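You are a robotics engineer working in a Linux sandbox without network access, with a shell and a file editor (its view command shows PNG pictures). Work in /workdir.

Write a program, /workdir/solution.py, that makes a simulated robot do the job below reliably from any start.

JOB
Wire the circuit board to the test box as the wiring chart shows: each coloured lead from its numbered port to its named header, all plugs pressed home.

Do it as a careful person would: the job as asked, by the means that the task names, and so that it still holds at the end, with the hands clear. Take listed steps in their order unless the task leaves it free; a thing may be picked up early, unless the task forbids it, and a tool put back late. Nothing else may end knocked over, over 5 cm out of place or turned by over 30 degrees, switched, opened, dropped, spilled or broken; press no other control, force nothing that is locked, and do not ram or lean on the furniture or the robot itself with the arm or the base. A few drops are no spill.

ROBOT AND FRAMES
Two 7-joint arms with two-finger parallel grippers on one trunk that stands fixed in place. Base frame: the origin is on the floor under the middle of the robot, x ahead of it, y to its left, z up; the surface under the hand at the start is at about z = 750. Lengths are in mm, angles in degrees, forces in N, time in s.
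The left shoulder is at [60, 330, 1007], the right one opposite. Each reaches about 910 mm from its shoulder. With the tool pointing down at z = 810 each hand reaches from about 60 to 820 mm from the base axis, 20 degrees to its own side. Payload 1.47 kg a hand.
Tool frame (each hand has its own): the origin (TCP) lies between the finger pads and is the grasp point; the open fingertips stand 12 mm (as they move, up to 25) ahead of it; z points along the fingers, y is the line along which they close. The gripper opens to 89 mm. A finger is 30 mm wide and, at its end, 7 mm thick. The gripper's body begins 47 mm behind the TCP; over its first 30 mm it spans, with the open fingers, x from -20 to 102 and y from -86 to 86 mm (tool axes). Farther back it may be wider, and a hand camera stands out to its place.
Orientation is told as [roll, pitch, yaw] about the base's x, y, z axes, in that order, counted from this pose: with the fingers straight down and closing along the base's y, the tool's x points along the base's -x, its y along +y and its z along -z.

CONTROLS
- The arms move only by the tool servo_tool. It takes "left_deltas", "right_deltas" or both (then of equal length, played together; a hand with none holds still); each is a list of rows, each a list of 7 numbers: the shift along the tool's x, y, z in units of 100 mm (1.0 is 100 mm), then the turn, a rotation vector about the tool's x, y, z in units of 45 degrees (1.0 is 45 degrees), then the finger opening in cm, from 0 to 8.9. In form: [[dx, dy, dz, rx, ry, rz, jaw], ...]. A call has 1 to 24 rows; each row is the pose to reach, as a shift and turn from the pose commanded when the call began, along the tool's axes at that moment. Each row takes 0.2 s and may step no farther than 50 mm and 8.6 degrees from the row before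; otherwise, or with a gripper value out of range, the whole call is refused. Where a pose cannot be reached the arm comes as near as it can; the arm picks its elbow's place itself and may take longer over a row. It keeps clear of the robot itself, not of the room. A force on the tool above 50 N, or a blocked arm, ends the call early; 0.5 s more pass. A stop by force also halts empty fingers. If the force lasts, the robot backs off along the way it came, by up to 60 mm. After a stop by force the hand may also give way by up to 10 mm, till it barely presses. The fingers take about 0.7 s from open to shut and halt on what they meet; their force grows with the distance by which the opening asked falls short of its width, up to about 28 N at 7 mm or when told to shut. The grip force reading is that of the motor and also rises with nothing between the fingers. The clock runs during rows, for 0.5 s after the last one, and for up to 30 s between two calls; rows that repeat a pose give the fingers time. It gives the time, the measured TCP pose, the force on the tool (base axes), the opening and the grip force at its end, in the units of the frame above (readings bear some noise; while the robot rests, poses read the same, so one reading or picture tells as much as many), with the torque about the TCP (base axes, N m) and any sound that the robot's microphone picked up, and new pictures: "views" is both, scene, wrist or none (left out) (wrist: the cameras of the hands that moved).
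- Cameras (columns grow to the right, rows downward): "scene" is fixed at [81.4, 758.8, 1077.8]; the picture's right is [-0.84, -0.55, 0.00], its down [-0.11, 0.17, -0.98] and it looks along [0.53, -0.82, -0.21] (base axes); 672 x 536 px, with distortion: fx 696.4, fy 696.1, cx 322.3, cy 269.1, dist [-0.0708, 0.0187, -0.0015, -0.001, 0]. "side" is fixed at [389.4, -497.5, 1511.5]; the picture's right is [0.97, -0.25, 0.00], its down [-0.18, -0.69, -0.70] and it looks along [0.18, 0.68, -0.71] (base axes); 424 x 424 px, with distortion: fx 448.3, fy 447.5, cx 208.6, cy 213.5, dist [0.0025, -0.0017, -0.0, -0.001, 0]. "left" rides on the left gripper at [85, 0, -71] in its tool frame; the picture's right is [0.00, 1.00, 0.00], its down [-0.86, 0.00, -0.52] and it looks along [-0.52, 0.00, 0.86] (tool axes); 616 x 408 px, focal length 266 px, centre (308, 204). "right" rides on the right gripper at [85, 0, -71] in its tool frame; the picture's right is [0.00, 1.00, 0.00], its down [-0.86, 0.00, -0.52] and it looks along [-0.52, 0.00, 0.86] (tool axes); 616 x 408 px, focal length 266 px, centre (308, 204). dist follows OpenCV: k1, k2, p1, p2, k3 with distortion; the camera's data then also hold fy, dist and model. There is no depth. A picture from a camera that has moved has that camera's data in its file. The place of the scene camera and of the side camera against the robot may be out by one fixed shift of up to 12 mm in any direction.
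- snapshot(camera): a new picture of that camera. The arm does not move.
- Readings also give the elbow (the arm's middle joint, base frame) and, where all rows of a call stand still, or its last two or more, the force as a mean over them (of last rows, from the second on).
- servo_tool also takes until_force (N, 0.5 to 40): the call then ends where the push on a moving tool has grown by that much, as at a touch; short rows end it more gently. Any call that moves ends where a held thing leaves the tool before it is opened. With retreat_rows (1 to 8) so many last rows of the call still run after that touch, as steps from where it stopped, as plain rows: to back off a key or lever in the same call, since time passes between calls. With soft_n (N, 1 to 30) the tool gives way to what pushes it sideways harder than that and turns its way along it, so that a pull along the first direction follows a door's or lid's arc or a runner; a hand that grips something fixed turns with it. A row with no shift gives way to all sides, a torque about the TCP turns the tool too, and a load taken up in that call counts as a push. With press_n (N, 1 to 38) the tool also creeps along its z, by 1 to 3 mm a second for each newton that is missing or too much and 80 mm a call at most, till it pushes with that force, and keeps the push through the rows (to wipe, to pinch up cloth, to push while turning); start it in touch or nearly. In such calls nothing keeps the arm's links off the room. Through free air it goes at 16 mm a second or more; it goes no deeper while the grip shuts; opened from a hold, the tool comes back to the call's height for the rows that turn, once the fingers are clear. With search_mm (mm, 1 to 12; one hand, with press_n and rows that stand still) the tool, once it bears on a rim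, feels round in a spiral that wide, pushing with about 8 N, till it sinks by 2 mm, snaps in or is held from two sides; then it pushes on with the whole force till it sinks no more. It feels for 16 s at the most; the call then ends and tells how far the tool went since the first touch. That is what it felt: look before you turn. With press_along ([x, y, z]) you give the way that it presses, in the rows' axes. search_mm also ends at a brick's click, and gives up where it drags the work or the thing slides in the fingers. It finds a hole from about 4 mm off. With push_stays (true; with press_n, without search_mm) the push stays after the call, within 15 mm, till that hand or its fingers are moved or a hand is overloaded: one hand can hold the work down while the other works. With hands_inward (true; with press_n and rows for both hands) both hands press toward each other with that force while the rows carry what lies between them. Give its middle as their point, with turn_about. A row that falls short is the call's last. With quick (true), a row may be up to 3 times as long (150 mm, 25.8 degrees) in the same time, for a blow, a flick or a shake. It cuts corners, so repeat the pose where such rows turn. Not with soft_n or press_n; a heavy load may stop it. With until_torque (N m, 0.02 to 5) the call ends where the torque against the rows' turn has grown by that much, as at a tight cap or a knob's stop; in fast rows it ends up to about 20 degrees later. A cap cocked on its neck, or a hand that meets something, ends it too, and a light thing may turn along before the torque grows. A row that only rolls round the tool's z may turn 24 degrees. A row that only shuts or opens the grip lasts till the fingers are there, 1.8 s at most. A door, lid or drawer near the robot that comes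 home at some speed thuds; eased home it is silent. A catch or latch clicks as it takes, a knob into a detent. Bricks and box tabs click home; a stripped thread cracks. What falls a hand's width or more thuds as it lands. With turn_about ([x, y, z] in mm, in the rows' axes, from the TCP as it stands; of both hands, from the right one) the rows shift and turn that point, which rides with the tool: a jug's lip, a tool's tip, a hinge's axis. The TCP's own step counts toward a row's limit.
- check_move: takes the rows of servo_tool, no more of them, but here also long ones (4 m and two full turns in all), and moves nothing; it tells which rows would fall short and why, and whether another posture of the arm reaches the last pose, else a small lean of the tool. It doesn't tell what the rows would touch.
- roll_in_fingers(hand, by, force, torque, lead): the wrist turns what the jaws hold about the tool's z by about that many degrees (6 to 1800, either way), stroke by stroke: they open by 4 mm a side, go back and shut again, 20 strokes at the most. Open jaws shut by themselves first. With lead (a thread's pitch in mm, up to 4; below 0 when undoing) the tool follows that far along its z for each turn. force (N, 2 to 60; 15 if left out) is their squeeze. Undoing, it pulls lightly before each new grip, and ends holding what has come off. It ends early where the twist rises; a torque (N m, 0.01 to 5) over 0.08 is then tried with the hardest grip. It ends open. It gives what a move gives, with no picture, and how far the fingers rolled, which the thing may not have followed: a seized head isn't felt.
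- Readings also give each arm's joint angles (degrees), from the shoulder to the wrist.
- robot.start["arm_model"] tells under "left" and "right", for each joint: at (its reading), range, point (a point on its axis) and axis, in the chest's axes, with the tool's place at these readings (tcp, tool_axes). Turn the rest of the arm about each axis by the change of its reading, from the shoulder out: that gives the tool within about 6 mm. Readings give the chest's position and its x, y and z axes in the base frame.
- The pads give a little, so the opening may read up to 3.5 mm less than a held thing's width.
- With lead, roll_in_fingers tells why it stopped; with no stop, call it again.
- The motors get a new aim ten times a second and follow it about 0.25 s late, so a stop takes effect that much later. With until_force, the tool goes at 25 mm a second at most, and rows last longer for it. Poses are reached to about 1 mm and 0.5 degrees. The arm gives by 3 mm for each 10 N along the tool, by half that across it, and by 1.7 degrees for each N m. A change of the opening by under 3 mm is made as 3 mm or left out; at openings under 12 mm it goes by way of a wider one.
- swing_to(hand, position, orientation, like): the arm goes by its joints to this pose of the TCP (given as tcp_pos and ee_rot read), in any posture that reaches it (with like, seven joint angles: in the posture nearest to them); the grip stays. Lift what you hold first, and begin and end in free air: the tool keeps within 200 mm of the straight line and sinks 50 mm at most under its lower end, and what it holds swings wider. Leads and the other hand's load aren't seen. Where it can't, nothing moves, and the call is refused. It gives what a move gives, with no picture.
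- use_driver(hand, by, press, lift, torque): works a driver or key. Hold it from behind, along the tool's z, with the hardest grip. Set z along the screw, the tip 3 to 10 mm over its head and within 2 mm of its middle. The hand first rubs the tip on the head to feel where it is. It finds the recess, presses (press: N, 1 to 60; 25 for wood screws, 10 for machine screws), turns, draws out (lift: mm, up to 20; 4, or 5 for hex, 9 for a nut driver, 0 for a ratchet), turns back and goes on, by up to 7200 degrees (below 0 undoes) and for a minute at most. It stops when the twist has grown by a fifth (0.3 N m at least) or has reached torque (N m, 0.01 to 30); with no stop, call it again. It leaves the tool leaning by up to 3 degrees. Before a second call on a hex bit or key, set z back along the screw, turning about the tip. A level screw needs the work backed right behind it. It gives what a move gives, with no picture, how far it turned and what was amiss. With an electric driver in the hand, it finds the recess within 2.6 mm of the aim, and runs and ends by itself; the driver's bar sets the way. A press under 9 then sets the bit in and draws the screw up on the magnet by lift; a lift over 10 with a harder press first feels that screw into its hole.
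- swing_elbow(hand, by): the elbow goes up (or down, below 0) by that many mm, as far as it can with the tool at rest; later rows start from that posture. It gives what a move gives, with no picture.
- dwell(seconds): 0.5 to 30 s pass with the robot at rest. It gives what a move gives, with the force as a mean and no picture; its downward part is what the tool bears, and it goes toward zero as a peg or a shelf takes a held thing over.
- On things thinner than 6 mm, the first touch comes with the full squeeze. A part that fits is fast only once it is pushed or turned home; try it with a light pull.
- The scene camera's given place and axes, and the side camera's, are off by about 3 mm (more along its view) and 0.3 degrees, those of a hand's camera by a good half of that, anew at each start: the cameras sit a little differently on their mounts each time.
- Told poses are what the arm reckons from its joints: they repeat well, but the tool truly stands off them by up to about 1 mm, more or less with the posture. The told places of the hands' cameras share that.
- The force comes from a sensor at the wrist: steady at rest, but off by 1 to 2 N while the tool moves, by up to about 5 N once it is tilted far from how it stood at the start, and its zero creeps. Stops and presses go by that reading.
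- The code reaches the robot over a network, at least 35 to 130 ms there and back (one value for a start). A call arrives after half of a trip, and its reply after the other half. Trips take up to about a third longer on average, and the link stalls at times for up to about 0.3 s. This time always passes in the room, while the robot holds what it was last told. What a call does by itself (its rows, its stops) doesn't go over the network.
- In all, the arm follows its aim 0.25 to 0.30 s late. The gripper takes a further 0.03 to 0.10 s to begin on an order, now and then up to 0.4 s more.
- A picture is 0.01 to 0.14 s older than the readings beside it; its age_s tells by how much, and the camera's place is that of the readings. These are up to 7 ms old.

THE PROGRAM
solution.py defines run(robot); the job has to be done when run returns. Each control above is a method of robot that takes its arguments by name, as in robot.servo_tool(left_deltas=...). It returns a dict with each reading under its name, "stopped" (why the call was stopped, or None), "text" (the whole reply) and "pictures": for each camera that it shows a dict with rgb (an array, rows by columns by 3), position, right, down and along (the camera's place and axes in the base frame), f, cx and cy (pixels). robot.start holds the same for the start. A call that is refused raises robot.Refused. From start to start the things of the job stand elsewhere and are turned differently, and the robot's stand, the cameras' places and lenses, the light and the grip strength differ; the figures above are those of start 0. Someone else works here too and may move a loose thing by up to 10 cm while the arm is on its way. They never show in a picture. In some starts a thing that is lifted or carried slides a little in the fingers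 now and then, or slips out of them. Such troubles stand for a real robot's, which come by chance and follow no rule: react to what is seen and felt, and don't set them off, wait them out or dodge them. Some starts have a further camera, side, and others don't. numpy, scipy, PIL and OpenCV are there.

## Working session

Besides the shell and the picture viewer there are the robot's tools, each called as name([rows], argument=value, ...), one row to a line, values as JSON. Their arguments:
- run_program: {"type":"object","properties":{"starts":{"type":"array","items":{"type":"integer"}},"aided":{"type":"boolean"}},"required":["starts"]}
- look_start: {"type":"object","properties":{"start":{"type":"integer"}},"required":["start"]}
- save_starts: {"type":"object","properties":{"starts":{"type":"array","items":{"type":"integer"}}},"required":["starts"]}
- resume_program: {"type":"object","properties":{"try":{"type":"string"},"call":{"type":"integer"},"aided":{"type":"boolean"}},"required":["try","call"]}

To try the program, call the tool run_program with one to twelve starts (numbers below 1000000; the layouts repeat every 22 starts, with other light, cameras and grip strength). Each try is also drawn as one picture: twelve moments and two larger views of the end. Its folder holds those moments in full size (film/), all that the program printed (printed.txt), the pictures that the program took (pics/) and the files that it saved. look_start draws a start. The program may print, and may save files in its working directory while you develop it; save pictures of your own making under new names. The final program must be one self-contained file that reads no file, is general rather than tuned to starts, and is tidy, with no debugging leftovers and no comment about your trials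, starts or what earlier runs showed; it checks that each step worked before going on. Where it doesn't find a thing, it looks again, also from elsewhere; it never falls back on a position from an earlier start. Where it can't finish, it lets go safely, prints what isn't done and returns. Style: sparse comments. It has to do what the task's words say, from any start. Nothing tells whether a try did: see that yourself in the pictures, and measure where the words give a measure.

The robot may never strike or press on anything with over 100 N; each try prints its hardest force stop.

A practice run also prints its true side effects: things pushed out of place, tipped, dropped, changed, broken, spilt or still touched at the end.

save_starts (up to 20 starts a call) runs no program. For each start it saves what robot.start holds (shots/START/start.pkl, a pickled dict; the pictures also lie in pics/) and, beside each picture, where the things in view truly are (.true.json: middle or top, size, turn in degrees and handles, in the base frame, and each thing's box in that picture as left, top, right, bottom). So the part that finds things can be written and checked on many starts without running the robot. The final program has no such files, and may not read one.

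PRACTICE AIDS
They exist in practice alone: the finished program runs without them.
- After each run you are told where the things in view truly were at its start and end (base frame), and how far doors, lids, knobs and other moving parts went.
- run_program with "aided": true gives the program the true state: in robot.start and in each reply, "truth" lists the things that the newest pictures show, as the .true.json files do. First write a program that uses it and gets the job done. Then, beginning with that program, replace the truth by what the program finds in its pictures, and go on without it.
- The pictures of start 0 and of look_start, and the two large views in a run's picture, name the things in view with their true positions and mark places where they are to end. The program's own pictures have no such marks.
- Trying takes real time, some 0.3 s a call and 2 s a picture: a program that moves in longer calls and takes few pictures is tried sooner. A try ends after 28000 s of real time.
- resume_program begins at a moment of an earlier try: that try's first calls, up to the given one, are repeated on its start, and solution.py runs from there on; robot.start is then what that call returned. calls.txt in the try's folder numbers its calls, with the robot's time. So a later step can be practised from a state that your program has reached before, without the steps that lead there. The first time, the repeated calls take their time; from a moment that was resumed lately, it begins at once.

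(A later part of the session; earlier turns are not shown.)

```bash
cd /workdir && cat src/f_plan.py
```

```text
TIP, PAD = 24.9, 15.0
HALF_TURN = np.diag([-1.0, -1.0, 1.0])
CORD_LENGTH, CORD_REACH = 340.0, 275.0
PAD_OUTLINE = np.array([[x, 0, z] for x in np.arange(-PAD, PAD + 1, 2) for z in (TIP, TIP - 60)]
                       + [[x, 0, TIP - back] for x in (-PAD, PAD) for back in np.arange(2, 60, 2)])


class Grips:
    """Poses of the shut tool in a plug's frame, with the pad area on the body and the length left free at each end."""

    def __init__(self, colour, pos, axes):
        self.colour, self.pos, self.axes = colour, np.reshape(pos, (-1, 3)), np.reshape(axes, (-1, 3, 3))
        wide = np.abs(self.axes[:, 1, 1]) > 0.707
        self.width = np.where(wide, WIDTH[colour], THICK)
        side, half = np.where(wide[:, None], EX, EY), np.where(wide, THICK, WIDTH[colour])[:, None] / 2
        self.area, self.rear, self.front = np.concatenate(
            [self.contact(*(a[k:k + 300] for a in (self.pos, self.axes, side, half))) for k in range(0, len(self), 300)], 1)

    @staticmethod
    def contact(pos, axes, side, half):
        u, v = (a.ravel() for a in np.meshgrid(np.linspace(-1, 1, 13)[1::2], np.linspace(-1, 1, 23)[1::2]))
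        local = (side[:, None] * (half * u)[..., None] + UP * BODY * v[:, None] - pos[:, None]) @ axes
        covered = ramp((PAD - np.abs(local[..., 0])) / 2 + 0.5) * ramp((TIP - local[..., 2]) / 2 + 0.5)
        outline = carried(PAD_OUTLINE, (pos, axes))
        near = np.abs((outline * side[:, None]).sum(-1)) < half + 8
        return (covered.mean(1) * 4 * half[:, 0] * BODY, np.where(near, outline[..., 2], 99).min(1) + BODY,
                BODY - np.where(near, outline[..., 2], -99).max(1))

    @property
    def pose(self):
        return self.pos, self.axes

    def __len__(self):
        return len(self.pos)

    def __getitem__(self, index):
        part = copy.copy(self)
        index = np.atleast_1d(index)
        for name in ('pos', 'axes', 'width', 'area', 'rear', 'front'):
            setattr(part, name, getattr(self, name)[index])
        return part

    def both_ways(self):
        """Each grip twice, the second time with the camera on the other side."""
        part = self[np.repeat(np.arange(len(self)), 2)]
        part.axes[1::2] = part.axes[1::2] @ HALF_TURN
        return part

    def single(self):
        return self.pos[0], self.axes[0]

    def angle(self):
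        return between(self.axes[:, :, 2], UP)


@functools.cache
def grip_table(colour, axis):
    """All useful grips that close along this axis of a plug, and the number of each one's direction."""
    y = np.eye(3)[axis]
    direction, shift, depth = (a.ravel() for a in np.meshgrid(np.arange(36), np.arange(-24, 25, 2),
                                                              np.arange(-6, 12.1, 1.5)))
    axes = spin(y * np.radians(direction * 10)[:, None]) @ frame(y, UP)
    pos = axes[:, :, 0] * shift[:, None] + axes[:, :, 2] * (depth - TIP)[:, None]
    grips = Grips(colour, pos, axes)
    return grips[grips.area >= 45], direction[grips.area >= 45]


@functools.cache
def finger_cloud(width, opening):
    """The space that the fingertips sweep while they close."""
    ys = np.linspace(width / 2 + 1, opening / 2 + 7, 4)
    end = [[x, y, TIP] for x in np.linspace(-PAD, PAD, 7) for y in ys]
    sides = [[x, y, TIP - back] for x, y in itertools.product((-PAD, 0, PAD), ys[[0, -1]]) for back in (5, 10, 17, 26, 36)]
    backing = [[x, ys[-1] + 6, TIP - back] for x in (-8, 8) for back in (10, 20, 32)]
    points = np.array(end + sides + backing)
    return np.concatenate([points, points * [1, -1, 1]])


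@functools.cache
def hand_cloud(opening):
    points = np.concatenate([skin(box, 16) for box in gripper_boxes(opening)[4:]])
    return points[points[:, 2] > -200]


def finger_cost(terrain, pose, width, opening):
    room = terrain.room(carried(finger_cloud(width, opening), pose), (1, 2, 3))
    return np.where(room[:, 0] < 0.9, np.inf, (room[:, 1:] < 0.9) @ [1.0, 0.5] + ramp(1.8 - room[:, 0]) * 0.4)


def cords_within(cords, pose, opening):
    """How many cord points the hand behind the pads would have to push aside."""
    boxes = gripper_boxes(opening)[4:]
    boxes = np.array([[boxes[:4, 0].min(0), boxes[:4, 1].max(0)], *boxes[4:8]]) + [[-4], [4]]
    local = carried(cords[::2], inverse(pose))[..., None, :]
    return ((local > boxes[:, 0]) & (local < boxes[:, 1])).all(-1).any(-1).sum(-1) * 2


def hand_cost(terrain, cords, pose, opening):
    room = terrain.room(carried(hand_cloud(opening), pose), (4,))[:, 0]
    return np.where(room < 5, np.inf, ramp((20 - room) / 15) + np.sqrt(cords_within(cords, pose, opening)) * 0.15)


def tangle_cost(cords, foreign, plug, pose, width, opening):
    """The cost of cords under the fingers, between pad and plug, or caught between the fingers."""
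    local = carried(cords, inverse(pose))
    x, y, z = np.abs(local[..., 0]), np.abs(local[..., 1]), local[..., 2]
    swept = ramp((PAD + 2.8 - x) / 2) * ramp((TIP + 2.6 - z) / 2.5) * (z > -45)
    under = ramp((y - opening / 2 + 2.2) / 1.5) * ramp((opening / 2 + 9.5 - y) / 2)
    beside = ramp((y - width / 2 + 1.5) / 1.5) * ramp((opening / 2 + 0.5 - y) / 1.5)
    touching = ramp((12 - plug.distance(cords)) / 5)
    topples = ~foreign * ramp((TIP + 4 - z) / 10) * ramp(plug.axes[2, 2] ** 2 * 2 - 0.6)
    return (swept * (under * (0.15 + 0.25 * touching + 0.7 * topples) + beside * (0.1 + 0.9 * touching)
                     + (y < width / 2) * foreign * 0.25)).sum(-1)


def least_of_each(cost, groups):
    order = np.argsort(cost)
    order = order[np.isfinite(cost[order])]
    return order[np.unique(groups[order], return_index=True)[1]]


def trace(cord, start):
    """Per cord point: how far along from start it lies, and the cord's direction there (zero where unclear)."""
    points = np.concatenate([[start], cord])
    gaps = norm(points[:, None] - points)
    before = csgraph.dijkstra(gaps ** 2, indices=0, return_predecessors=True)[1]
    steps = np.zeros_like(gaps)
    steps[before[1:], np.arange(1, len(points))] = gaps[before[1:], np.arange(1, len(points))]
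    along = csgraph.dijkstra(steps, indices=0)[1:] * 0.92
    tangents = np.zeros_like(cord)
    for k, near in enumerate(gaps[1:, 1:] < 10):
        if near.sum() >= 4:
            centred = cord[near] - cord[near].mean(0)
            spread, axes = np.linalg.eigh(centred.T @ centred)
            if spread[2] > 4 * spread[1]:
                tangents[k] = axes[:, 2] * (1 if centred @ axes[:, 2] @ along[near] > 0 else -1)
    return along, tangents


def open_ground():
    """Places on the bench, each with a cost for what rises round it and for nearness to the table's edge."""
    places = lattice([[-75, -290, 0], [150, 290, 0]], 15)[::2]
    around = GROUND.at(places[:, None] + lattice([[-32, -32, 0], [32, 32, 0]], 8)[::2], 3)
    places[:, 2] = GROUND.at(places, 3)
    rough = np.sqrt(np.abs(around - places[:, 2:]).mean(1))
    return places, rough * 1.5 + ramp((-30 - places[:, 0]) / 45) + ramp((places[:, 0] - 90) / 60) + ramp((np.abs(places[:, 1]) - 240) / 50)


OPEN_GROUND = open_ground()
APPROACHES = [(0, 0)] + [(25, yaw) for yaw in range(0, 360, 60)] + [(45, yaw) for yaw in (135, 180, 225)]


@dataclass
class Seat:
    cost: float
    plug: Plug = None


@dataclass
class Pick:
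    cost: float
    hand: str
    plug: Plug
    grip: Grips
    opening: float
    way: str

    @property
    def pose(self):
        return chain(self.plug.pose, self.grip.single())


@dataclass
class Tug:
    cost: float
    hand: str
    plug: Plug
    grip: Grips
    pose: tuple


@dataclass
class Handover:
    cost: float
    grip: Grips
    plug: tuple
    entry: np.ndarray


class Planner:
    """Chooses grips, handovers and sockets for one scene."""
    TAKE_OPENING, CORD_OPENING = 50, 18

    def __init__(self, rig, scene, setbacks):
        self.rig, self.scene, self.setbacks = rig, scene, setbacks
        self.sites, self.ready = {}, {}

    def free_sockets(self, colour):
        taken = [plug.socket for plug in self.scene.lead(colour)]
        return [socket for socket in (PINS[colour], PORTS[colour]) if socket not in taken]

    def partner(self, plug):
        return next((other for other in self.scene.lead(plug.colour) if other is not plug), None)

    def anchor(self, plug):
        """Where the plug's cord leads."""
        other = self.partner(plug)
        return other.along(-BODY - RELIEF) if other else np.array([100.0, 0, 40])

    def is_tied(self, plug):
        other = self.partner(plug)
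        return bool(other and other.socket)

    def site(self, socket, plug):
        """The terrain and cords round a socket once this plug is lifted, and the cost of what lies on it."""
        if self.sites.get(socket, [None])[0] is not plug:
            terrain = self.scene.terrain(socket.mouth, plug)
            cords, colours = self.scene.cords_near(socket.mouth, 220)
            cords = cords[colours != socket.colour]
            target = seated_plug(socket)
            local = (cords - socket.mouth) @ target.axes
            over = (np.abs(local[:, :2]) < body_half(socket.colour)[:2] + 1.5).all(1) & (local[:, 2] < 2)
            cost = min(5, (over * np.where(local[:, 2] > -14, 1.0, 0.15)).sum() * 0.9)
            if terrain.at(carried(skin(plug_boxes(socket.colour)[0], 3), target.pose), 1).max() > socket.mouth[2] + 1:
                cost = np.inf
            self.sites = {s: site for s, site in self.sites.items() if site[0] is plug}
            self.sites[socket] = plug, terrain, cords, cost + 1.5 * socket.is_port
        return self.sites[socket][1:]

    def seat_cost(self, hand, plug, grips, target, hang, least_area=70):
        """Per grip, the cost of bringing the plug to the target; hang is where the cord leaves the hand (tool axes)."""
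        terrain, cords, cost = self.site(target.socket, plug)
        cost = cost + slip_cost(grips.area) + (grips.angle() / 30) ** 2
        cost[(grips.area < least_area) | (grips.angle() > 62)] = np.inf
        p, R = chain(target.pose, grips.pose)
        for width in np.unique(grips.width):
            ok = np.isfinite(cost) & (grips.width == width)
            if ok.any():
                cost[ok] += finger_cost(terrain, (p[ok], R[ok]), width, width + 7)
                cost[ok] += hand_cost(terrain, cords, (p[ok], R[ok]), width + 7)
        ok = np.isfinite(cost)
        if ok.any():
            cost[ok] += np.maximum(*(self.rig.reach_cost(hand, p[ok] + UP * lift, R[ok]) for lift in (0, 70)))
        onward = (self.anchor(plug) - target.pos) * [1, 1, 0]
        taut = 0.4 + self.is_tied(plug) * ramp((norm(onward) - 170) / 60)
        return cost + taut * (1 - (R @ np.broadcast_to(hang, p.shape)[..., None])[..., 0] @ unit(onward))

    def seats(self, hand, plug, grips, hang):
        """The best way to seat the plug from each grip."""
        best = [Seat(np.inf) for _ in range(len(grips))]
        for socket, side in itertools.product(self.free_sockets(plug.colour), (1, -1)):
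            target = seated_plug(socket, side)
            cost = self.seat_cost(hand, plug, grips, target, hang)
            best = [Seat(c, target) if c < seat.cost else seat for c, seat in zip(cost, best)]
        return best

    def hang(self, plug, R):
        """The side on which the cord will leave a hand that takes the plug where it lies."""
        cord = self.scene.cords[plug.colour] - plug.along(-BODY - RELIEF)
        return unit(cord[norm(cord) < 55].sum(0) @ R * [1, 1, 0]) * EX

    def readiness(self, hand, plug):
        """The cost of seating this plug from the best grip that a handover can give."""
        axes = spin(EY * np.radians(np.arange(-30, 31, 10))[:, None])
        grips = Grips(plug.colour, -axes[:, :, 2] * TIP, axes)
        return min(seat.cost for seat in self.seats(hand, plug, grips, -EX))

    def grasps(self, plug):
        """Per direction and kind, the grip that takes the plug best where it lies; with openings and costs."""
        terrain = self.scene.terrain(plug.pos, plug)
        cords, colours = self.scene.cords_near(plug.pos, 60)
        found = []
        for axis in (0, 1):
            grips, direction = grip_table(plug.colour, axis)
            p, R = chain(plug.pose, grips.pose)
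            ends = carried(np.array([[x, y * grips.width[0] / 2, TIP] for x in (-PAD, 0, PAD) for y in (-1.5, 1.5)]), (p, R))
            ok = (between(R[:, :, 2], -UP) < 56) & (terrain.room(ends, (0,))[:, 0] > 0.9)
            if not ok.any():
                continue
            grips, direction, pose = grips[ok], direction[ok], (p[ok], R[ok])
            width = grips.width[0]
            openings = width + np.array([5, 8, 13])
            costs = np.array([finger_cost(terrain, pose, width, opening) + tight
                              + tangle_cost(cords, colours != plug.colour, plug, pose, width, opening)
                              for opening, tight in zip(openings, (1.2, 0.3, 0))])
            cost = costs.min(0) + (between(pose[1][:, :, 2], -UP) / 35) ** 2 + ramp((105 - grips.area) / 60) ** 2 * 2.5
            kinds = slip_cost(grips.area) + ramp(6 - grips.front), spare_cost(grips.rear), spare_cost(grips.front + 2)
            chosen = np.unique(np.concatenate([least_of_each(cost + kind, direction) for kind in kinds]))
            found += [(grips[k], openings[costs[:, k].argmin()], cost[k]) for k in chosen]
        if not found:
            return None
        grips = Grips(plug.colour, [grip.pos for grip, _, _ in found], [grip.axes for grip, _, _ in found]).both_ways()
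        openings, cost = np.repeat([row[1:] for row in found], 2, 0).T
        p, R = chain(plug.pose, grips.pose)
        cords = self.scene.cords_near(plug.pos, 220)[0]
        for opening in np.unique(openings):
            ok = openings == opening
            cost[ok] += hand_cost(terrain, cords, (p[ok], R[ok]), opening)
        ok = np.isfinite(cost)
        return (grips[ok], openings[ok], cost[ok]) if ok.any() else None

    def ways(self, hand, plug, grips, hang):
        """Per way of going on from these grips, its costs."""
        for h in HANDS:
            if (h, plug) not in self.ready:
                self.ready[h, plug] = self.readiness(h, plug)
        return {'direct': np.array([seat.cost for seat in self.seats(hand, plug, grips, hang)]),
                'pass': self.ready[OTHER[hand], plug] + 1.2 + spare_cost(grips.rear)
                + 1.5 * (grips.axes[:, 2, 0] < -0.3) + (grips.width == THICK),
                'pass twice': self.ready[hand, plug] + 4.5 + spare_cost(grips.front + 2),
                'shift': np.full(len(grips), 11.0)}

    def reach_cost(self, hand, p, R):
        return np.maximum(*(self.rig.reach_cost(hand, p - R[:, :, 2] * back, R) for back in (0, 70)))

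    def picks(self, plug):
        """Ways to pick this plug, each with the cost of getting it seated."""
        found = self.grasps(plug)
        if not found:
            return []
        grips, openings, cost = found
        p, R = chain(plug.pose, grips.pose)
        cost = cost + ramp((plug.doubt - 0.75) * 5) * 2 + ramp((0.7 - plug.fit) * 4) * 2
        cost += self.setbacks.cost(plug, p, R)
        picks = []
        for hand in HANDS:
            reach = self.reach_cost(hand, p, R)
            for way, onward in self.ways(hand, plug, grips, self.hang(plug, R)).items():
                total = cost + reach + onward
                k = total.argmin()
                if np.isfinite(total[k]):
                    picks.append(Pick(total[k], hand, plug, grips[k], openings[k], way))
        return sorted(picks, key=lambda pick: pick.cost)

    def tugs(self, colour, plug):
        """Ways to draw a plug that is out of reach, or out of sight (None), into the open by its cord."""
        cord = self.scene.cords[colour]
        if len(cord) < 5:
            return []
        known = plug or next(iter(self.scene.lead(colour)), None)
        start = known.along(-BODY - RELIEF) if known else cord[norm(cord - cord.mean(0)).argmax()]
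        along, tangents = trace(cord, start)
        left, tangents = (along, -tangents) if plug else (np.maximum(CORD_LENGTH - along, 30), tangents)
        own = np.where((norm(tangents) > 0) & (along > 12), np.abs(left - 30) / 35, np.inf)
        rows = []
        for k, (tilt, yaw), depth in itertools.product(np.argsort(own)[:40], APPROACHES, (0.4, 4, 9)):
            z = turn(UP, yaw) @ turn(EY, tilt) @ -UP
            if np.isfinite(own[k]) and abs(z @ tangents[k]) < 0.8:
                R = frame(np.cross(z, tangents[k]), z)
                rows += [(k, cord[k] + z * (depth - TIP), R @ flip, own[k] + (tilt / 35) ** 2)
                         for flip in (np.eye(3), HALF_TURN)]
        if not rows:
            return []
        spots, p, R, cost = (np.array(column) for column in zip(*rows))
        terrain = Terrain(self.scene.plugs, p.mean(0), 330)
        cords, colours = self.scene.cords_near(p.mean(0), 300)
        cost += finger_cost(terrain, (p, R), 2 * CORD, self.CORD_OPENING)
        order = np.argsort(cost)[:min(240, np.isfinite(cost).sum())]
        if not len(order):
            return []
        spots, p, R, cost = spots[order], p[order], R[order], cost[order]
        local = carried(cords, inverse((p, R)))
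        inside = ramp((TIP + 1 - local[..., 2]) / 4) * (np.abs(local[..., 0]) < PAD) * (local[..., 2] > -40)
        held = (inside * (np.abs(local[..., 1]) < 5) * (colours == colour)).sum(1)
        caught = (inside * (np.abs(local[..., 1]) < self.CORD_OPENING / 2 + 8) * (colours != colour)).sum(1)
        cost += 3 * ramp(1 - held / 5) + np.minimum(caught, 6) * 0.7 + hand_cost(terrain, cords, (p, R), self.CORD_OPENING)
        target = plug or Plug(colour, cord[along.argmax()], np.eye(3))
        cost += self.setbacks.cost(target, p, R) + (9.0 if plug else 14.0)
        picks = []
        for hand in HANDS:
            total = cost + self.reach_cost(hand, p, R)
            k = total.argmin()
            if np.isfinite(total[k]):
                tangent = tangents[spots[k]]
                end = cord[spots[k]] + tangent * (min(left[spots[k]], 70) + BODY + RELIEF), frame(R[k][:, 1], tangent)
                picks.append(Tug(total[k], hand, target, Grips(colour, *chain(inverse(end), (p[k], R[k]))), (p[k], R[k])))
        return picks

    def best(self):
        """The most promising next step, or None."""
        options = []
        for colour in range(6):
            lead = self.scene.lead(colour)
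            for plug in lead:
                if not plug.socket:
                    picks = self.picks(plug)
                    options += picks if picks and picks[0].cost < 10 else picks + self.tugs(colour, plug)
            if len(lead) < 2:
                options += self.tugs(colour, None)
        self.options = options  # dev
        return min(options, key=self.urgency, default=None)

    def urgency(self, option):
        """Its cost, less for a plug that lies where finished leads will arch over it."""
        shut_in = ramp((170 - abs(option.plug.pos[1])) / 60) * self.is_tied(option.plug)
        return option.cost + (3.0 if self.is_tied(option.plug) else 0.0) - shut_in * min(3.0, option.cost * 0.35)

    def laying(self, hand, plug, grip):
        """The tool pose that lays a held plug on free ground, its nose away from its cord's other end."""
        anchor, here = self.anchor(plug), self.rig.pose(hand)
        places, cost = OPEN_GROUND
        others = [cord for c, cord in enumerate(self.scene.cords) if c != plug.colour]
        others += [other.solid()[::150] for other in self.scene.plugs if other is not plug]
        crowd = cKDTree(np.concatenate(others)[:, :2]).query_ball_point(places[:, :2], 45, return_length=True)
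        stretch = norm(places - anchor)
        cost = (cost + np.sqrt(crowd) * 0.7 + norm(places - here[0]) / 200 + ramp((60 - norm(places - plug.pos)) / 20) * 3
                + np.maximum(stretch - 235, 0) / (10 if self.is_tied(plug) else 60) + np.maximum(170 - stretch, 0) / 60)
        R = np.array([tool_pose(yaw) @ turn(EY, pitch) for yaw in range(0, 360, 20) for pitch in (-40, -20, 0, 20, 40)])
        offset, axes = chain((np.zeros(3), R), inverse(grip.single()))
        lowest = np.concatenate([carried(np.concatenate([corners(box) for box in plug_boxes(plug.colour)]), (offset, axes)),
                                 carried(finger_cloud(grip.width[0], grip.width[0] + 14), (np.zeros(3), R))], 1)[..., 2].min(1)
        turn_cost = (axes[:, 2, 2] ** 2 * 2 + (between(R[:, :, 2], -UP) / 50) ** 2 + norm(rotvec(R @ here[1].T)) * 0.4)
        best, least = None, np.inf
        for k in np.argsort(cost)[:200:4]:
            if cost[k] < least:
                p = places[k] - offset * [1, 1, 0]
                p[:, 2] = np.maximum(places[k, 2], GROUND.at(p, 4)) + 4 - lowest
                total = cost[k] + turn_cost + 1 - axes[:, :2, 2] @ unit((places[k] - anchor)[:2])
                total += hand_cost(GROUND, np.zeros((0, 3)), (p, R), 40) + self.rig.reach_cost(hand, p, R)
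                if total.min() < least:
                    best, least = (p[total.argmin()], R[total.argmin()]), total.min()
        return best

    def takes(self, held, to_seat):
        """Grips that the other hand can take beside the one held, each with an offset to come in from and a cost."""
        giver = [carried(cloud, held.single()) for cloud in
                 (np.concatenate([skin(box, 3) for box in gripper_boxes(held.width[0])[:2]]), hand_cloud(held.width[0]))]
        pads = giver[0][norm(giver[0]) < 42]
        found = []
        for axis in (0, 1):
            grips, direction = grip_table(held.colour, axis)
            wanted = grips.angle() < 42 if to_seat else (grips.angle() > 85) & (grips.rear > 11)
            ok = wanted & (between(grips.axes[:, :, 2], held.axes[0, :, 2]) > 55) & (grips.area > 60)
            ok &= np.abs((grips.pos * grips.axes[:, :, 0]).sum(1)) < (9 if to_seat else 25)
            grips, direction = grips[ok], direction[ok]
            if not len(grips):
                continue
            swept = np.array([[[-PAD, grips.width[0] / 2, -40], [PAD, self.TAKE_OPENING / 2 + 7, TIP]]])
            gap = np.full(len(grips), np.inf)
            for some in np.array_split(pads, 12):
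                local = carried(some, inverse(grips.pose))
                local[..., 1] = np.abs(local[..., 1])
                gap = np.minimum(gap, box_distance(local, swept)[..., 0].min(1))
            tight = np.where(gap < 1.5, np.inf, ramp(2.6 - gap))
            cost = tight - grips.area / 60
            cost += np.abs((grips.pos * grips.axes[:, :, 0]).sum(1)) / 30 if to_seat else spare_cost(grips.rear)
            for k in least_of_each(cost, direction):
                for grip in (grips[k].both_ways()[way] for way in (0, 1)):
                    entries = [entry for entry in ([30, 0, -3], [-30, 0, -3], [0, 0, -30])
                               if self.passes(giver, grip.single(), np.array(entry))]
                    found += [(grip, np.array(entry, float), tight[k]) for entry in entries]
        return found

    def passes(self, giver, pose, entry):
        boxes = gripper_boxes(self.TAKE_OPENING)
        for offset in (entry * 0, entry * 0.3, entry * 0.6, entry, entry - UP * 35):
            back = inverse(shifted(pose, offset))
            if box_distance(carried(giver[0][::3], back), boxes[:2]).min() < 0.5:
                return False
            if box_distance(carried(giver[1], back), boxes).min() < 8:
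                return False
        return True

    def handover(self, hand, plug, held, to_seat):
        """Where and how the other hand takes the plug over."""
        taker = OTHER[hand]
        takes = self.takes(held, to_seat)
        if not takes:
            return None
        grips, entries, cost = zip(*takes)
        grips, entries = Grips(plug.colour, [grip.pos for grip in grips], [grip.axes for grip in grips]), np.array(entries)
        cost = np.array(cost) + (entries[:, 0] == 0) * 1.5 + (entries[:, 0] < 0) * 0.8
        goal = self.rig.pose(hand)[0]
        if to_seat:
            seats = self.seats(taker, plug, grips, -EX * np.sign(entries[:, :1]))
            cost += [seat.cost for seat in seats]
            goal = (seats[cost.argmin()].plug or plug).pos
        else:
            cost += ramp((105 - grips.area) / 60) ** 2 * 2.5 + spare_cost(grips.rear)
        options = [self.meeting(hand, plug, held, grips[k], entries[k], goal, cost[k])
                   for k in np.argsort(cost)[:4] if cost[k] < cost.min() + 3]
        return min(filter(None, options), key=lambda option: option.cost, default=None)

    def meeting(self, hand, plug, held, grip, entry, goal, cost):
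        """The plug's pose in the air that suits both arms and lets the cord hang clear of the taking fingers."""
        anchor, here = self.anchor(plug), self.rig.pose(hand)[0]
        places = lattice([[-100, -250, 150], [150, 250, 250]], 50)
        cords = np.concatenate([np.zeros((1, 3))] + [c for k, c in enumerate(self.scene.cords) if k != plug.colour])
        crowd = cKDTree(cords).query_ball_point(places, 75, return_length=True)
        fixed = self.is_tied(plug)
        stretch = norm(places - anchor)
        place_cost = ((norm(places - here) + norm(places - goal)) / 300 + np.sqrt(crowd) * 0.3
                      + np.maximum(stretch - 200, 0) / (20 if fixed else 80) + ramp(-places[:, 0] / 100) * 0.6)
        place_cost[(stretch > 265) & fixed] = np.inf
        across = unit(grip.axes[0, :, 2] - held.axes[0, :, 2]) * SIDE[hand]
        local = frame(np.cross(across, held.axes[0, :, 2] + held.axes[0, :, 0] * 0.01), across)
        heading = -math.degrees(self.rig.calibration.state[15])
        turns = np.array([turn(UP, heading + yaw) @ turn(EX, tilt) @ turn(EY, roll) @ frame(EX, EY) @ local.T
                          for yaw in range(-75, 76, 15) for tilt in (-20, 0, 20) for roll in range(0, 360, 30)])
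        tools = {hand: turns @ held.axes[0], OTHER[hand]: turns @ grip.axes[0]}
        tilts = np.array([between(R[:, :, 2], -UP) for R in tools.values()])
        turn_cost = np.where(tilts.max(0) > 100, np.inf, ((tilts / 60) ** 2).sum(0))
        turn_cost += ((turns @ across) @ self.rig.calibration.axes()[0]) ** 2
        turn_cost += norm(rotvec(tools[hand] @ self.rig.pose(hand)[1].T)) * 0.15
        best = None
        for count, k in enumerate(np.argsort(place_cost)[:120]):
            if not np.isfinite(place_cost[k]) or (best and (count > 12 or cost + place_cost[k] + 1 > best.cost)):
                break
            hang = (0.7 * unit(anchor - places[k]) - UP) @ tools[OTHER[hand]]
            total = cost + place_cost[k] + turn_cost + 1.5 * (1 + unit(hang[:, :2]) @ unit(entry[:2]))
            some = np.argsort(total)[:40]
            total = total[some]
            for h, g in ((hand, held), (OTHER[hand], grip)):
                pose = chain((places[k], turns[some]), g.single())
                total += self.rig.reach_cost(h, *pose)
                total += np.where(GROUND.room(carried(hand_cloud(30), pose), (4,))[:, 0] < 40, np.inf, 0)
            if total.min() < (best.cost if best else np.inf):
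                best = Handover(total.min(), grip, (places[k], turns[some[total.argmin()]]), entry)
        return best


def slip_cost(area):
    """The cost of pressing a plug home with only this much pad on it."""
    return ramp((125 - area) / 45) ** 2 * 2.5 + ramp((230 - area) / 130) * 0.8


def spare_cost(length):
    """The cost of leaving only this much of the body to the other hand."""
    return np.where(length < 10, np.inf, np.maximum(13.5 - length, 0) ** 2 * 0.25)


class Setbacks:
    """Picks that came to nothing, so that others are preferred."""

    def __init__(self):
        self.picks = []

    def cost(self, plug, p, R):
        cost = np.zeros(len(p))
        for pick in self.picks:
            if pick.plug.colour == plug.colour:
                same = norm(pick.plug.pos - plug.pos) < 12
                alike = (norm(p - pick.pose[0]) < 9) & (np.abs(R[:, :, 1] @ pick.pose[1][:, 1]) > 0.9)
                cost += 0.5 + same * (1.5 + 2.5 * alike)
        return cost
```

```bash
cd /workdir && cat src/e_scene.py
```

```text
def carve(views, low, high, cell=2.0):
    """Points of this region that the views agree on, with their colours and scores."""
    xs, ys, zs = (np.arange(a, b, cell) for a, b in zip(low, high))
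    codes = np.zeros(256, np.uint32)
    codes[:HIDDEN] = 16 ** np.arange(HIDDEN, dtype=np.uint32)
    layers = []
    for view in views:
        classify(view)
        labels = view.labels.copy()
        rim = grow(labels < NOTHING, 1) & ((labels == NOTHING) | (labels == UNSURE))
        labels[rim] = UNSURE
        rise = np.clip(view.pos[2] + view.depth * pixel_rays(view)[..., 2], 0, 255)
        labels[(view.ground == GROUNDS.index('chart')) & (rise > 30) & (labels < NOTHING)] = UNSURE
        layers.append(np.dstack([labels, rise.astype(np.uint8)]))
    found = []
    for z in zs:
        tally = np.zeros((len(xs), len(ys)), np.uint32)
        for view, layer in zip(views, layers):
            if view.pos[2] < z + 30:
                continue
            K = np.array([[view.f, 0, view.centre[0]], [0, view.f, view.centre[1]], [0, 0, 1]])
            H = K @ view.axes.T @ np.stack([EY * cell, EX * cell, [xs[0], ys[0], z] - view.pos], 1)
            seen = cv2.warpPerspective(layer, H, (len(ys), len(xs)), borderValue=(HIDDEN, 0),
                                       flags=cv2.INTER_NEAREST | cv2.WARP_INVERSE_MAP)
            tally += codes[seen[..., 0]] * (seen[..., 1] <= z + 1)
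        i, j = np.nonzero(tally & 0xEEEEEE)
        votes = (tally[i, j, None] >> (4 * np.arange(8, dtype=np.uint32))) & 15
        colour, yes = votes[:, :6].argmax(1), votes[:, :6].max(1).astype(float)
        rest = votes.sum(1) - yes - votes[:, NOTHING]
        score = yes - 1.6 * votes[:, NOTHING] - 0.35 * rest
        ok = score >= np.where(colour == WHITE, 2.2, 1.6)
        cells = np.column_stack([xs[i], ys[j], np.full(len(i), z), colour, score])[ok]
        found.append(cells[z > GROUND.at(cells, 0) - 0.5])
    found = np.concatenate(found)
    points, colours, scores = found[:, :3], found[:, 3].astype(int), found[:, 4]
    foremost = np.zeros(len(points))
    for view in views:
        u, v = np.clip(view.project(points).round().astype(int), 0, np.array(view.labels.shape[::-1]) - 1).T
        own = view.labels[v, u] == colours
        best = np.zeros(view.labels.shape, np.float32)
        np.maximum.at(best, (v[own], u[own]), scores[own])
        foremost += own & (scores >= 0.66 * cv2.dilate(best, np.ones((3, 3)))[v, u])
    keep = foremost >= 2
    return points[keep], colours[keep], scores[keep]


def bench_heights():
    x, y = np.arange(-400, 500)[:, None], np.arange(-600, 600)
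    height = np.where(np.abs(y) < 260, np.clip((x - CHART_FOOT) / CHART_LEAN, 0, 300), 0).astype(np.float32)
    height[x[:, 0] < TABLE_EDGE - 6] = -200
    height[:, np.abs(y) > 405] = 110
    for box in PART_BOXES:
        inside = (x >= box[0, 0]) & (x <= box[1, 0]) & (y >= box[0, 1]) & (y <= box[1, 1])
        height[inside] = np.maximum(height[inside], box[1, 2])
    return height


class Terrain:
    """Heights of the bench and of some plugs round a place, widened by several margins."""
    BENCH, CORNER = bench_heights(), np.array([-400, -600])
    MARGINS = (0, 1, 2, 4, 8)

    def __init__(self, plugs=(), middle=(50, 0), reach=600):
        first = np.maximum(np.round(middle[:2]).astype(int) - reach - self.CORNER, 0)
        self.low = first + self.CORNER
        self.heights = [self.BENCH[first[0]:first[0] + 2 * reach, first[1]:first[1] + 2 * reach].copy()]
        for plug in plugs:
            if np.abs(plug.pos[:2] - middle[:2]).max() < reach - 25:
                points = plug.solid()
                np.maximum.at(self.heights[0], self.cells(points), points[:, 2])
        self.heights += [cv2.dilate(self.heights[0], cv2.getStructuringElement(cv2.MORPH_ELLIPSE, (2 * m + 1,) * 2))
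                         for m in self.MARGINS[1:]]

    def cells(self, points):
        index = np.clip((points[..., :2] - self.low + 0.5).astype(int), 0, np.array(self.heights[0].shape) - 1)
        return index[..., 0], index[..., 1]

    def at(self, points, level):
        return self.heights[level][self.cells(points)]

    def room(self, points, levels):
        """Per set of points (last but one axis): its least height over the terrain, for some of the margins."""
        cells = self.cells(points)
        return np.stack([(points[..., 2] - self.heights[level][cells]).min(-1) for level in levels], -1)


GROUND = Terrain()


def lattice(box, pitch):
    spans = [np.linspace(a, b, max(2, math.ceil((b - a) / pitch) + 1)) for a, b in zip(*box)]
    return np.stack(np.meshgrid(*spans, indexing='ij'), -1).reshape(-1, 3)


def body_half(colour):
    return np.array([THICK / 2, WIDTH[colour] / 2, BODY])


def plug_boxes(colour):
    half = body_half(colour)
    nose = [[-3, 3 - half[1], BODY], [3, half[1] - 3, BODY + NOSE]]
    return np.array([[-half, half], nose, [[-2.5, -2.5, -BODY - RELIEF], [2.5, 2.5, -BODY]]])


def skin(box, pitch):
    points = lattice(box, pitch)
    return points[box_distance(points, box[None])[:, 0] > -1e-6]


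@functools.cache
def plug_skin(colour):
    return np.concatenate([skin(box, 0.7) for box in plug_boxes(colour)])


@dataclass(eq=False)
class Plug:
    colour: int
    pos: np.ndarray
    axes: np.ndarray
    fit: float = 0.0
    gain: float = 0.0
    doubt: float = 0.0
    socket: Socket = None

    @property
    def pose(self):
        return self.pos, self.axes

    def solid(self):
        return plug_skin(self.colour) @ self.axes.T + self.pos

    def distance(self, points):
        return box_distance((points - self.pos) @ self.axes, plug_boxes(self.colour)).min(-1)

    def along(self, distance):
        return self.pos + self.axes[:, 2] * distance


def box_edges(box, count):
    middle, half = box.mean(0), (box[1] - box[0]) / 2
    rows = []
    for axis, s1, s2 in itertools.product(range(3), (1, -1), (1, -1)):
        along, n1, n2 = np.roll(np.eye(3), -axis, 0) * [[1], [s1], [s2]]
        rows += [[middle + half * (along * t + n1 + n2), along, n1, n2]
                 for t in np.linspace(-1, 1, 2 * count + 1)[1::2]]
    return np.float32(rows).transpose(1, 0, 2)


def box_faces(box, count):
    """Points on a box's faces, their normals and the area that each stands for."""
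    middle, half = box.mean(0), (box[1] - box[0]) / 2
    spots = np.linspace(-1, 1, 2 * count + 1)[1::2]
    points, normals, areas = [], [], []
    for axis, side, a, b in itertools.product(range(3), (1, -1), spots, spots):
        normal, e1, e2 = np.roll(np.eye(3), -axis, 0)
        points.append(middle + half * (normal * side + e1 * a + e2 * b))
        normals.append(normal * side)
        areas.append(4 * (half @ e1) * (half @ e2) / count ** 2)
    return np.array(points), np.array(normals), np.array(areas)


def crosses(box, start, end):
    """Whether the segments from start to end pass through the box."""
    slabs = (box[0] - start) / (end - start + 1e-9), (box[1] - start) / (end - start + 1e-9)
    near, far = np.minimum(*slabs).max(-1), np.maximum(*slabs).min(-1)
    return (near < far) & (far > 0.02) & (near < 1)


def sinking(points):
    """How deep each point lies in the table or fixture, and the way out."""
    offset = points[..., None, :] - SOLIDS.mean(1)
    gap = np.abs(offset) - (SOLIDS[:, 1] - SOLIDS[:, 0]) / 2
    part = gap.max(-1).argmin(-1)[..., None, None]
    gap, offset = (np.take_along_axis(a, part, -2)[..., 0, :] for a in (gap, offset))
    return np.maximum(-gap.max(-1), 0), np.eye(3)[gap.argmax(-1)] * np.sign(offset)


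class Patches:
    """What several views show round one place, resampled to one scale and stacked for batched lookups."""

    def __init__(self, views, colour, middle, scale=1.4, layers=lying_layers):
        self.size = size = int(76 * scale)
        self.boxes = plug_boxes(colour)
        self.hull = np.concatenate([corners(self.boxes[0]), corners(self.boxes[1])[1::2]])
        regions, pictures, matrices, cameras, weights = [], [], [], [], []
        for view in views:
            depth, uv = view.depth_of(middle), view.project(middle)
            if depth < 40 or (uv < -10).any() or (uv > np.array(view.rgb.shape[1::-1]) + 10).any():
                continue
            classify(view)
            zoom = scale * depth / view.f
            M = np.diag([zoom, zoom, 1.0])
            M[:2, 2] = size / 2 - zoom * uv
            patch = np.dstack([cv2.warpAffine(layer.astype(np.float32), M[:2], (size, size))
                               for layer in layers(view, colour)])
            patch[[0, -1]] = patch[:, [0, -1]] = 0
            K = np.array([[view.f, 0, view.centre[0]], [0, view.f, view.centre[1]], [0, 0, 1]])
            regions.append(patch[..., :4])
            pictures.append(patch[..., 4:])
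            matrices.append(M @ K @ view.axes.T)
            cameras.append(view.pos)
            weights.append(min(2.5, 300 / depth))
        self.count = len(cameras)
        if self.count:
            self.regions, self.pictures = np.concatenate(regions), np.concatenate(pictures)
            self.pictures[..., :3] = np.sqrt(self.pictures[..., :3] + 10)
            self.soft = self.regions.copy()
            self.soft[..., 0] = cv2.GaussianBlur(self.regions[..., 0], (0, 0), scale * 0.9)
            self.matrices, self.cameras = np.float32(matrices), np.float32(cameras)
            self.weights = np.array(weights)[:, None, None]

    def pixels(self, points):
        """Stacked pixel and depth for points whose first axis runs over the views."""
        rays = points.reshape(len(points), -1, 3).astype(np.float32) - self.cameras[:, None]
        local = rays @ self.matrices.transpose(0, 2, 1)
        uv = np.clip(local[..., :2] / local[..., 2:], 0, self.size - 1)
        uv[..., 1] += np.arange(self.count)[:, None] * self.size
        shape = (self.count, *points.shape[1:-1])
        return uv.reshape(*shape, 2), local[..., 2].reshape(shape)

    def look(self, points, pos, axes, image):
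        """Evidence, brightness, visibility and bareness at plug points, for each view and pose."""
        uv, depth = self.pixels((points @ axes.transpose(0, 2, 1) + pos[:, None])[None])
        values = sample(image, uv)
        values[..., 2] = values[..., 2] > depth - 4
        return values * values[..., 2:3]

    def eyes(self, pos, axes):
        return np.einsum('vhi,hij->vhj', self.cameras[:, None] - pos, axes)[:, :, None].astype(np.float32)

    def edges(self, edges, eye):
        """Per edge point: on how many visible faces it lies, its outward normal across the ray, its length seen."""
        points, along, n1, n2 = edges
        faces = (((eye - points) * n1).sum(-1) > 0).astype(int) + (((eye - points) * n2).sum(-1) > 0)
        normal = np.cross(unit(eye - points), along)
        length = norm(normal)
        normal *= (np.where((normal * (n1 + n2)).sum(-1) < 0, -1, 1) / (length + 1e-6))[..., None]
        return faces, normal, length

    def shift(self, pos, axes, points, normal, weight, push, hold):
        """One least-squares step of each pose; hold(pos, axes) gives further rows, weights and pushes."""
        J = np.concatenate([normal, np.cross(points, normal) / 12], -1)
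        seen = [np.moveaxis(a, 0, 1).reshape(len(pos), -1, *a.shape[3:]) for a in (J, weight * self.weights, push)]
        J, weight, push = (np.concatenate(pair, 1) for pair in zip(seen, hold(pos, axes)))
        Jt = (J * weight[..., None]).transpose(0, 2, 1)
        step = np.linalg.solve(Jt @ J + 0.4 * np.eye(6), Jt @ push[..., None])[..., 0]
        return pos + np.einsum('hij,hj->hi', axes, step[:, :3]), axes @ spin(step[:, 3:] / 12)

    def resting(self, pos, axes):
        depth, out = sinking(self.hull @ axes.transpose(0, 2, 1) + pos[:, None])
        out = out @ axes
        return np.concatenate([out, np.cross(self.hull, out) / 12], -1), (depth > 0) * 6.0, np.minimum(depth, 3)

    def settle(self, pos, axes, strides, nosed=True, hold=None):
        """Move the bodies until their outlines lie on the colour's border."""
        edges = box_edges(self.boxes[0], 2)
        for stride in strides:
            values, eye = self.look(edges[0], pos, axes, self.soft), self.eyes(pos, axes)
            faces, normal, length = self.edges(edges, eye)
            weight = (faces == 1) * length * values[..., 2]
            if nosed:
                weight *= ~crosses(self.boxes[1] + [[-1], [1]], edges[0], eye)
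            pos, axes = self.shift(pos, axes, edges[0], normal, weight, values[..., 0] * stride,
                                   hold or self.resting)
        return pos, axes

    def polish(self, pos, axes, reaches, hold=None):
        """Move the plugs onto the nearest sharp edges; also gives how strong these are."""
        body, nose = box_edges(self.boxes[0], 3), box_edges(self.boxes[1], 2)
        nose = nose[:, nose[0, :, 2] > BODY + 0.1]
        edges = np.concatenate([body, nose], 1)
        points, is_nose = edges[0], np.arange(edges.shape[1]) >= body.shape[1]
        for reach in reaches:
            eye = self.eyes(pos, axes)
            faces, normal, length = self.edges(edges, eye)
            covered = np.where(is_nose, crosses(self.boxes[0], points, eye) | (faces == 2),
                               crosses(self.boxes[1], points, eye) | crosses(self.boxes[2], points, eye))
            steps = np.arange(-reach - 0.8, reach + 0.81, 0.4, dtype=np.float32)
            line = points[:, None] + normal[..., None, :] * steps[:, None]
            line = line.reshape(self.count, len(pos), -1, 3) @ axes.transpose(0, 2, 1) + pos[:, None]
            values = sample(self.pictures, self.pixels(line)[0]).reshape(*faces.shape, len(steps), 4)
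            slope = norm(values[..., 4:, :3] - values[..., :-4, :3])
            near = slope * np.exp(-0.5 * (steps[2:-2] / reach) ** 2)
            sharp = (near / (near.max(-1, keepdims=True) + 1e-6)) ** 6 + 1e-9
            offset = (sharp * slope ** 2 * steps[2:-2]).sum(-1) / ((sharp * slope ** 2).sum(-1) + 1e-9)
            weight = (faces > 0) * ~covered * length * (values[..., 3].min(-1) > 0.5)
            weight *= self.look(points, pos, axes, self.regions)[..., 2]
            strength = np.minimum(slope[..., slope.shape[-1] // 2] / 2.5, 1)
            trust = np.minimum(near.max(-1) / 2, 1) ** 2 / (1 + (offset / (0.6 * reach)) ** 2)
            pos, axes = self.shift(pos, axes, points, normal, weight * trust, offset * 1.3, hold or self.resting)
        return pos, axes, ((strength - 0.3) * weight * self.weights).sum((0, 2))

    def rate(self, pos, axes):
        """Per pose: the area of matching colour that it explains, and the share of its body that matches."""
        eye = self.eyes(pos, axes)
        parts = []
        for k, count in enumerate((5, 2, 2)):
            points, normals, areas = box_faces(self.boxes[k], count)
            area = np.maximum((unit(eye - points) * normals).sum(-1), 0) * areas * self.weights
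            parts.append((area * ~crosses(self.boxes[0 if k else 1], points, eye),
                          self.look(points, pos, axes, self.regions)))
        (body, on_body), (nose, on_nose), (relief, on_relief) = parts
        explained = (body * on_body[..., 0]).sum((0, 2))
        dark = np.clip((0.8 - on_nose[..., 1]) * 5, -1, 1) * on_nose[..., 3] - np.maximum(on_nose[..., 0], 0)
        gain = explained + (nose * dark).sum((0, 2)) * 0.7 + (relief * (on_relief[..., 0] + 0.3)).sum((0, 2))
        tail = -UP * (BODY + RELIEF + np.array([[1.5], [4]]))
        gain += (self.look(tail, pos, axes, self.regions)[..., 0] * self.weights).sum((0, 2)) * 6
        sunk = sinking(self.hull @ axes.transpose(0, 2, 1) + pos[:, None])[0].max(1)
        gain -= np.maximum(sunk - 1, 0) * 12 * self.weights.sum()
        return gain, explained / ((body * np.abs(on_body[..., 0])).sum((0, 2)) + 150)


SOLIDS = np.concatenate([[[[TABLE_EDGE, -500, -50], [500, 500, 0]]],
                         [[[*box[0, :2], -50], box[1]] for box in PART_BOXES[:4]]])
FLIPS = spin(np.array([[0, 0, 0], [np.pi, 0, 0], [np.pi / 2, 0, 0], [-np.pi / 2, 0, 0]]))
STARTS = np.array([turn(UP, yaw) @ turn(EY, tilt) @ turn(UP, roll)
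                   for tilt, yaws, rolls in ((90, range(0, 180, 30), (0, 90)), (50, range(0, 360, 60), (0, 90)),
                                             (0, range(0, 180, 45), (0,)))
                   for yaw in yaws for roll in rolls])


def unlike(axes, other, degrees):
    return ((between(axes[:, :, 2], other[:, 2]) > degrees)
            | (np.abs(axes[:, :, 1] @ other[:, 1]) < math.cos(math.radians(degrees))))


def best_few(pos, axes, gain, count):
    chosen, gain = [], gain.copy()
    while len(chosen) < count and gain.max() > -np.inf:
        k = gain.argmax()
        chosen.append(k)
        gain[~unlike(axes, axes[k], 12) & (norm(pos - pos[k]) < 3)] = -np.inf
    return pos[chosen], axes[chosen]


def fit_plug(views, colour, seed, known=None):
    """The plug pose near seed that explains the views best; doubt tells how near an unlike pose comes."""
    patches = Patches(views, colour, seed)
    if patches.count < 2:
        return None
    pos, axes = patches.settle(np.tile(seed, (len(STARTS), 1)), STARTS, (4, 4, 4, 3, 3), nosed=False)
    pos, axes = np.repeat(pos, 2, 0), (axes[:, None] @ FLIPS[:2]).reshape(-1, 3, 3)
    pos, axes = best_few(pos, axes, patches.rate(pos, axes)[0], 6)
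    variants = np.concatenate([FLIPS, FLIPS[:2] @ turn(UP, 90)])
    pos, axes = np.repeat(pos, len(variants), 0), (axes[:, None] @ variants).reshape(-1, 3, 3)
    pos, axes = patches.settle(pos, axes, (3, 3, 3, 2, 2, 2, 1.5))
    pos, axes = best_few(pos, axes, patches.rate(pos, axes)[0], 7)
    if known:
        pos, axes = np.concatenate([pos, [known.pos]]), np.concatenate([axes, [known.axes]])
    pos, axes, sharpness = patches.polish(pos, axes, (2.4, 2, 1.6, 1.2, 1.2, 0.8))
    gain, fit = patches.rate(pos, axes)
    gain += 5 * sharpness
    k = gain.argmax()
    rival = max(gain[unlike(axes, axes[k], 30)], default=0)
    return Plug(colour, pos[k], axes[k], fit[k], gain[k] / patches.weights.sum(), rival / max(gain[k], 1))


def fit_held(views, colour, expected, tool, snug):
    """The pose of a plug in the fingers, near the expected one; snug tells that it lies flat between the pads."""
    patches = Patches(views, colour, expected[0], 2.0, functools.partial(held_layers, views[0].hand))
    if not patches.count:
        return Plug(colour, *expected)
    closing = tool[1][:, 1]
    normal = np.round(closing @ expected[1] * 0.71)
    firm = 12.0 if snug else 0.3

    def hold(pos, axes):
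        y, none = closing @ axes, np.zeros((len(pos), 3))
        J = np.concatenate([np.c_[y, none][:, None], np.tile(np.eye(6)[[3, 4, 5, 0, 1, 2, 3, 4, 5]], (len(pos), 1, 1))], 1)
        push = np.c_[(tool[0] - pos) @ closing, np.cross(normal, y) * 12, np.einsum('hi,hij->hj', expected[0] - pos, axes),
                     rotvec(axes.transpose(0, 2, 1) @ expected[1]) * 12]
        return J, np.tile(np.r_[firm / 3, firm * (1 - np.abs(normal)), [0.12] * 6], (len(pos), 1)), push

    tries = np.array(list(itertools.product((0, -7, 7), (0, -7, 7), (0, -0.5, 0.5))))
    pos, axes = expected[0] + tries[:, :2] @ tool[1][:, ::2].T, spin(closing * tries[:, 2:]) @ expected[1]
    pos, axes = patches.settle(pos, axes, (3, 3, 3, 2, 2, 1.5), hold=hold)
    pos, axes = best_few(pos, axes, patches.rate(pos, axes)[0], 5)
    pos, axes = np.concatenate([pos, [expected[0]]]), np.concatenate([axes, [expected[1]]])
    pos, axes, sharpness = patches.polish(pos, axes, (2.4, 2, 1.6, 1.2, 1.2, 0.8), hold)
    gain, fit = patches.rate(pos, axes)
    gain = (gain + 8 * sharpness) / patches.weights.sum()
    k = (gain - 3 * norm(pos - expected[0]) - 0.6 * between(axes[:, :, 2], expected[1][:, 2])).argmax()
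    return Plug(colour, pos[k], axes[k], fit[k], gain[k])


def lumps(points, count):
    """Middles of the thickest spots in a cloud of 2 mm cells."""
    if len(points) < 60:
        return []
    tree = cKDTree(points)
    probes = points[::max(1, len(points) // 2500)]
    bulk = tree.query_ball_point(probes, 7.5, return_length=True).astype(float)
    seeds = []
    while len(seeds) < count and bulk.max() > 75:
        seed = probes[bulk.argmax()]
        for _ in range(2):
            seed = points[tree.query_ball_point(seed, 11)].mean(0)
        seeds.append(seed)
        bulk[(norm(probes - seed) < 16) | (np.arange(len(bulk)) == bulk.argmax())] = 0
    return seeds


def seated_plug(socket, side=1):
    return Plug(socket.colour, socket.mouth + UP * BODY, frame(socket.wide * side, -UP), socket=socket)


def is_seated(plug, socket):
    offset = plug.pos - seated_plug(socket).pos
    return (norm(offset[:2]) < 3.2 and -3 < offset[2] < 2.1 and between(plug.axes[:, 2], -UP) < 13
            and abs(plug.axes[:, 1] @ socket.wide) > 0.96)


def find_plugs(views, colour, points, seated, pressed):
    """Both plugs of a lead, as far as they show; seated lists the sockets that should hold one, pressed those that did."""
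    plugs = []
    for socket in seated:
        plug = seated_plug(socket)
        patches = Patches(views, colour, plug.pos)
        if patches.count < 2:
            plugs.append(plug)
            continue
        pos, axes, _ = patches.polish(plug.pos[None], plug.axes[None], (2, 1.6, 1.2, 1.2))
        gain, fit = patches.rate(pos, axes)
        seen = Plug(colour, pos[0], axes[0], fit[0], gain[0] / patches.weights.sum(), socket=socket)
        log('   seated?', socket.name, seen.pos - plug.pos, between(seen.axes[:, 2], -UP), seen.fit, seen.gain)  # dev
        if seen.fit > -0.2 and (seen.fit < 0.3 or is_seated(seen, socket)):
            plugs.append(plug)
    loose = []
    for plug in plugs:
        points = points[plug.distance(points) > 4]
    for seed in lumps(points, 4 - len(plugs)) if len(plugs) < 2 else ():
        if any(plug.distance(seed) < 3 for plug in loose):
            continue
        plug = fit_plug(views, colour, seed)
        if plug and plug.fit > 0.35 and plug.gain > 90:
            loose.append(plug)
    for plug in sorted(loose, key=lambda p: -p.gain * p.fit):
        if len(plugs) < 2 and all(norm(plug.pos - other.pos) > 11 for other in plugs):
            plug.socket = next((s for s in pressed if s.colour == colour and is_seated(plug, s)), None)
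            plugs.append(plug)
    return plugs


def unexplained(points, plugs, views):
    """Which points show their colour also where no plug's body lies on the line of sight."""
    keep = np.ones(len(points), bool)
    for plug in plugs:
        near = np.nonzero(norm(points - plug.pos) < 50)[0]
        local, body = (points[near] - plug.pos) @ plug.axes, plug_boxes(plug.colour)[0] + [[-1.5], [1.5]]
        votes = np.zeros(len(near))
        for view in views:
            eye = (view.pos - plug.pos) @ plug.axes
            shows = sample((view.labels == plug.colour).astype(np.uint8), view.project(points[near]))
            votes += shows * ~crosses(body, eye, eye + (local - eye) * 2)
        keep[near] &= (votes >= 2) & (box_distance(local, body[None])[:, 0] > 1.5)
    return keep


def centre_line(points, scores):
    """A cord's cloud thinned to points some 3 mm apart on its middle, without stray bits."""
    if len(points) < 10:
        return np.zeros((0, 3))
    tree = cKDTree(points)
    line = points[np.unique(np.floor(points / 3.5), axis=0, return_index=True)[1]]
    for _ in range(2):
        distance, index = tree.query(line, min(48, len(points)))
        weight = np.exp(-0.5 * (distance / 3) ** 2) * scores[index] ** 2 + 1e-9
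        line = (points[index] * weight[..., None]).sum(1) / weight.sum(1, keepdims=True)
    tree, free = cKDTree(line), np.ones(len(line), bool)
    for k in np.argsort(-weight.sum(1)):
        if free[k]:
            free[tree.query_ball_point(line[k], 2.6)] = False
            free[k] = True
    line = line[free]
    groups = csgraph.connected_components(links(line, 9))[1]
    return line[np.bincount(groups)[groups] >= 5]


def links(points, reach):
    i, j = cKDTree(points).query_pairs(reach, output_type='ndarray').T
    return csr_matrix((norm(points[i] - points[j]) + 1e-3, (i, j)), shape=(len(points),) * 2)


class Scene:
    """The plugs and cords that a set of views shows."""

    def __init__(self, views, seated, pressed):
        self.views = views
        points, colours, scores = carve(views, (-180, -340, 1), (260, 350, 200))
        self.plugs = [plug for c in range(6) for plug in
                      find_plugs(views, c, points[colours == c], [s for s in seated if s.colour == c], pressed)]
        self.cords = []
        for c in range(6):
            keep = colours == c
            keep[keep] = unexplained(points[keep], self.lead(c), views)
            self.cords.append(centre_line(points[keep], scores[keep]))

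    def lead(self, colour):
        return [plug for plug in self.plugs if plug.colour == colour]

    def cords_near(self, place, reach):
        points = np.concatenate(self.cords)
        colours = np.repeat(np.arange(6), [len(cord) for cord in self.cords])
        near = norm(points - place) < reach
        return points[near], colours[near]

    def top(self, start, end, without=None):
        """The height of the cords along a way."""
        points = np.concatenate([[[*end[:2], 60]]] + [cord for c, cord in enumerate(self.cords) if c != without])
        near = cKDTree(np.linspace(start[:2], end[:2], 12)).query(points[:, :2])[0] < 60
        return points[near, 2].max()

    def terrain(self, place, without=None):
        return Terrain([plug for plug in self.plugs if plug is not without], place, 200)
```

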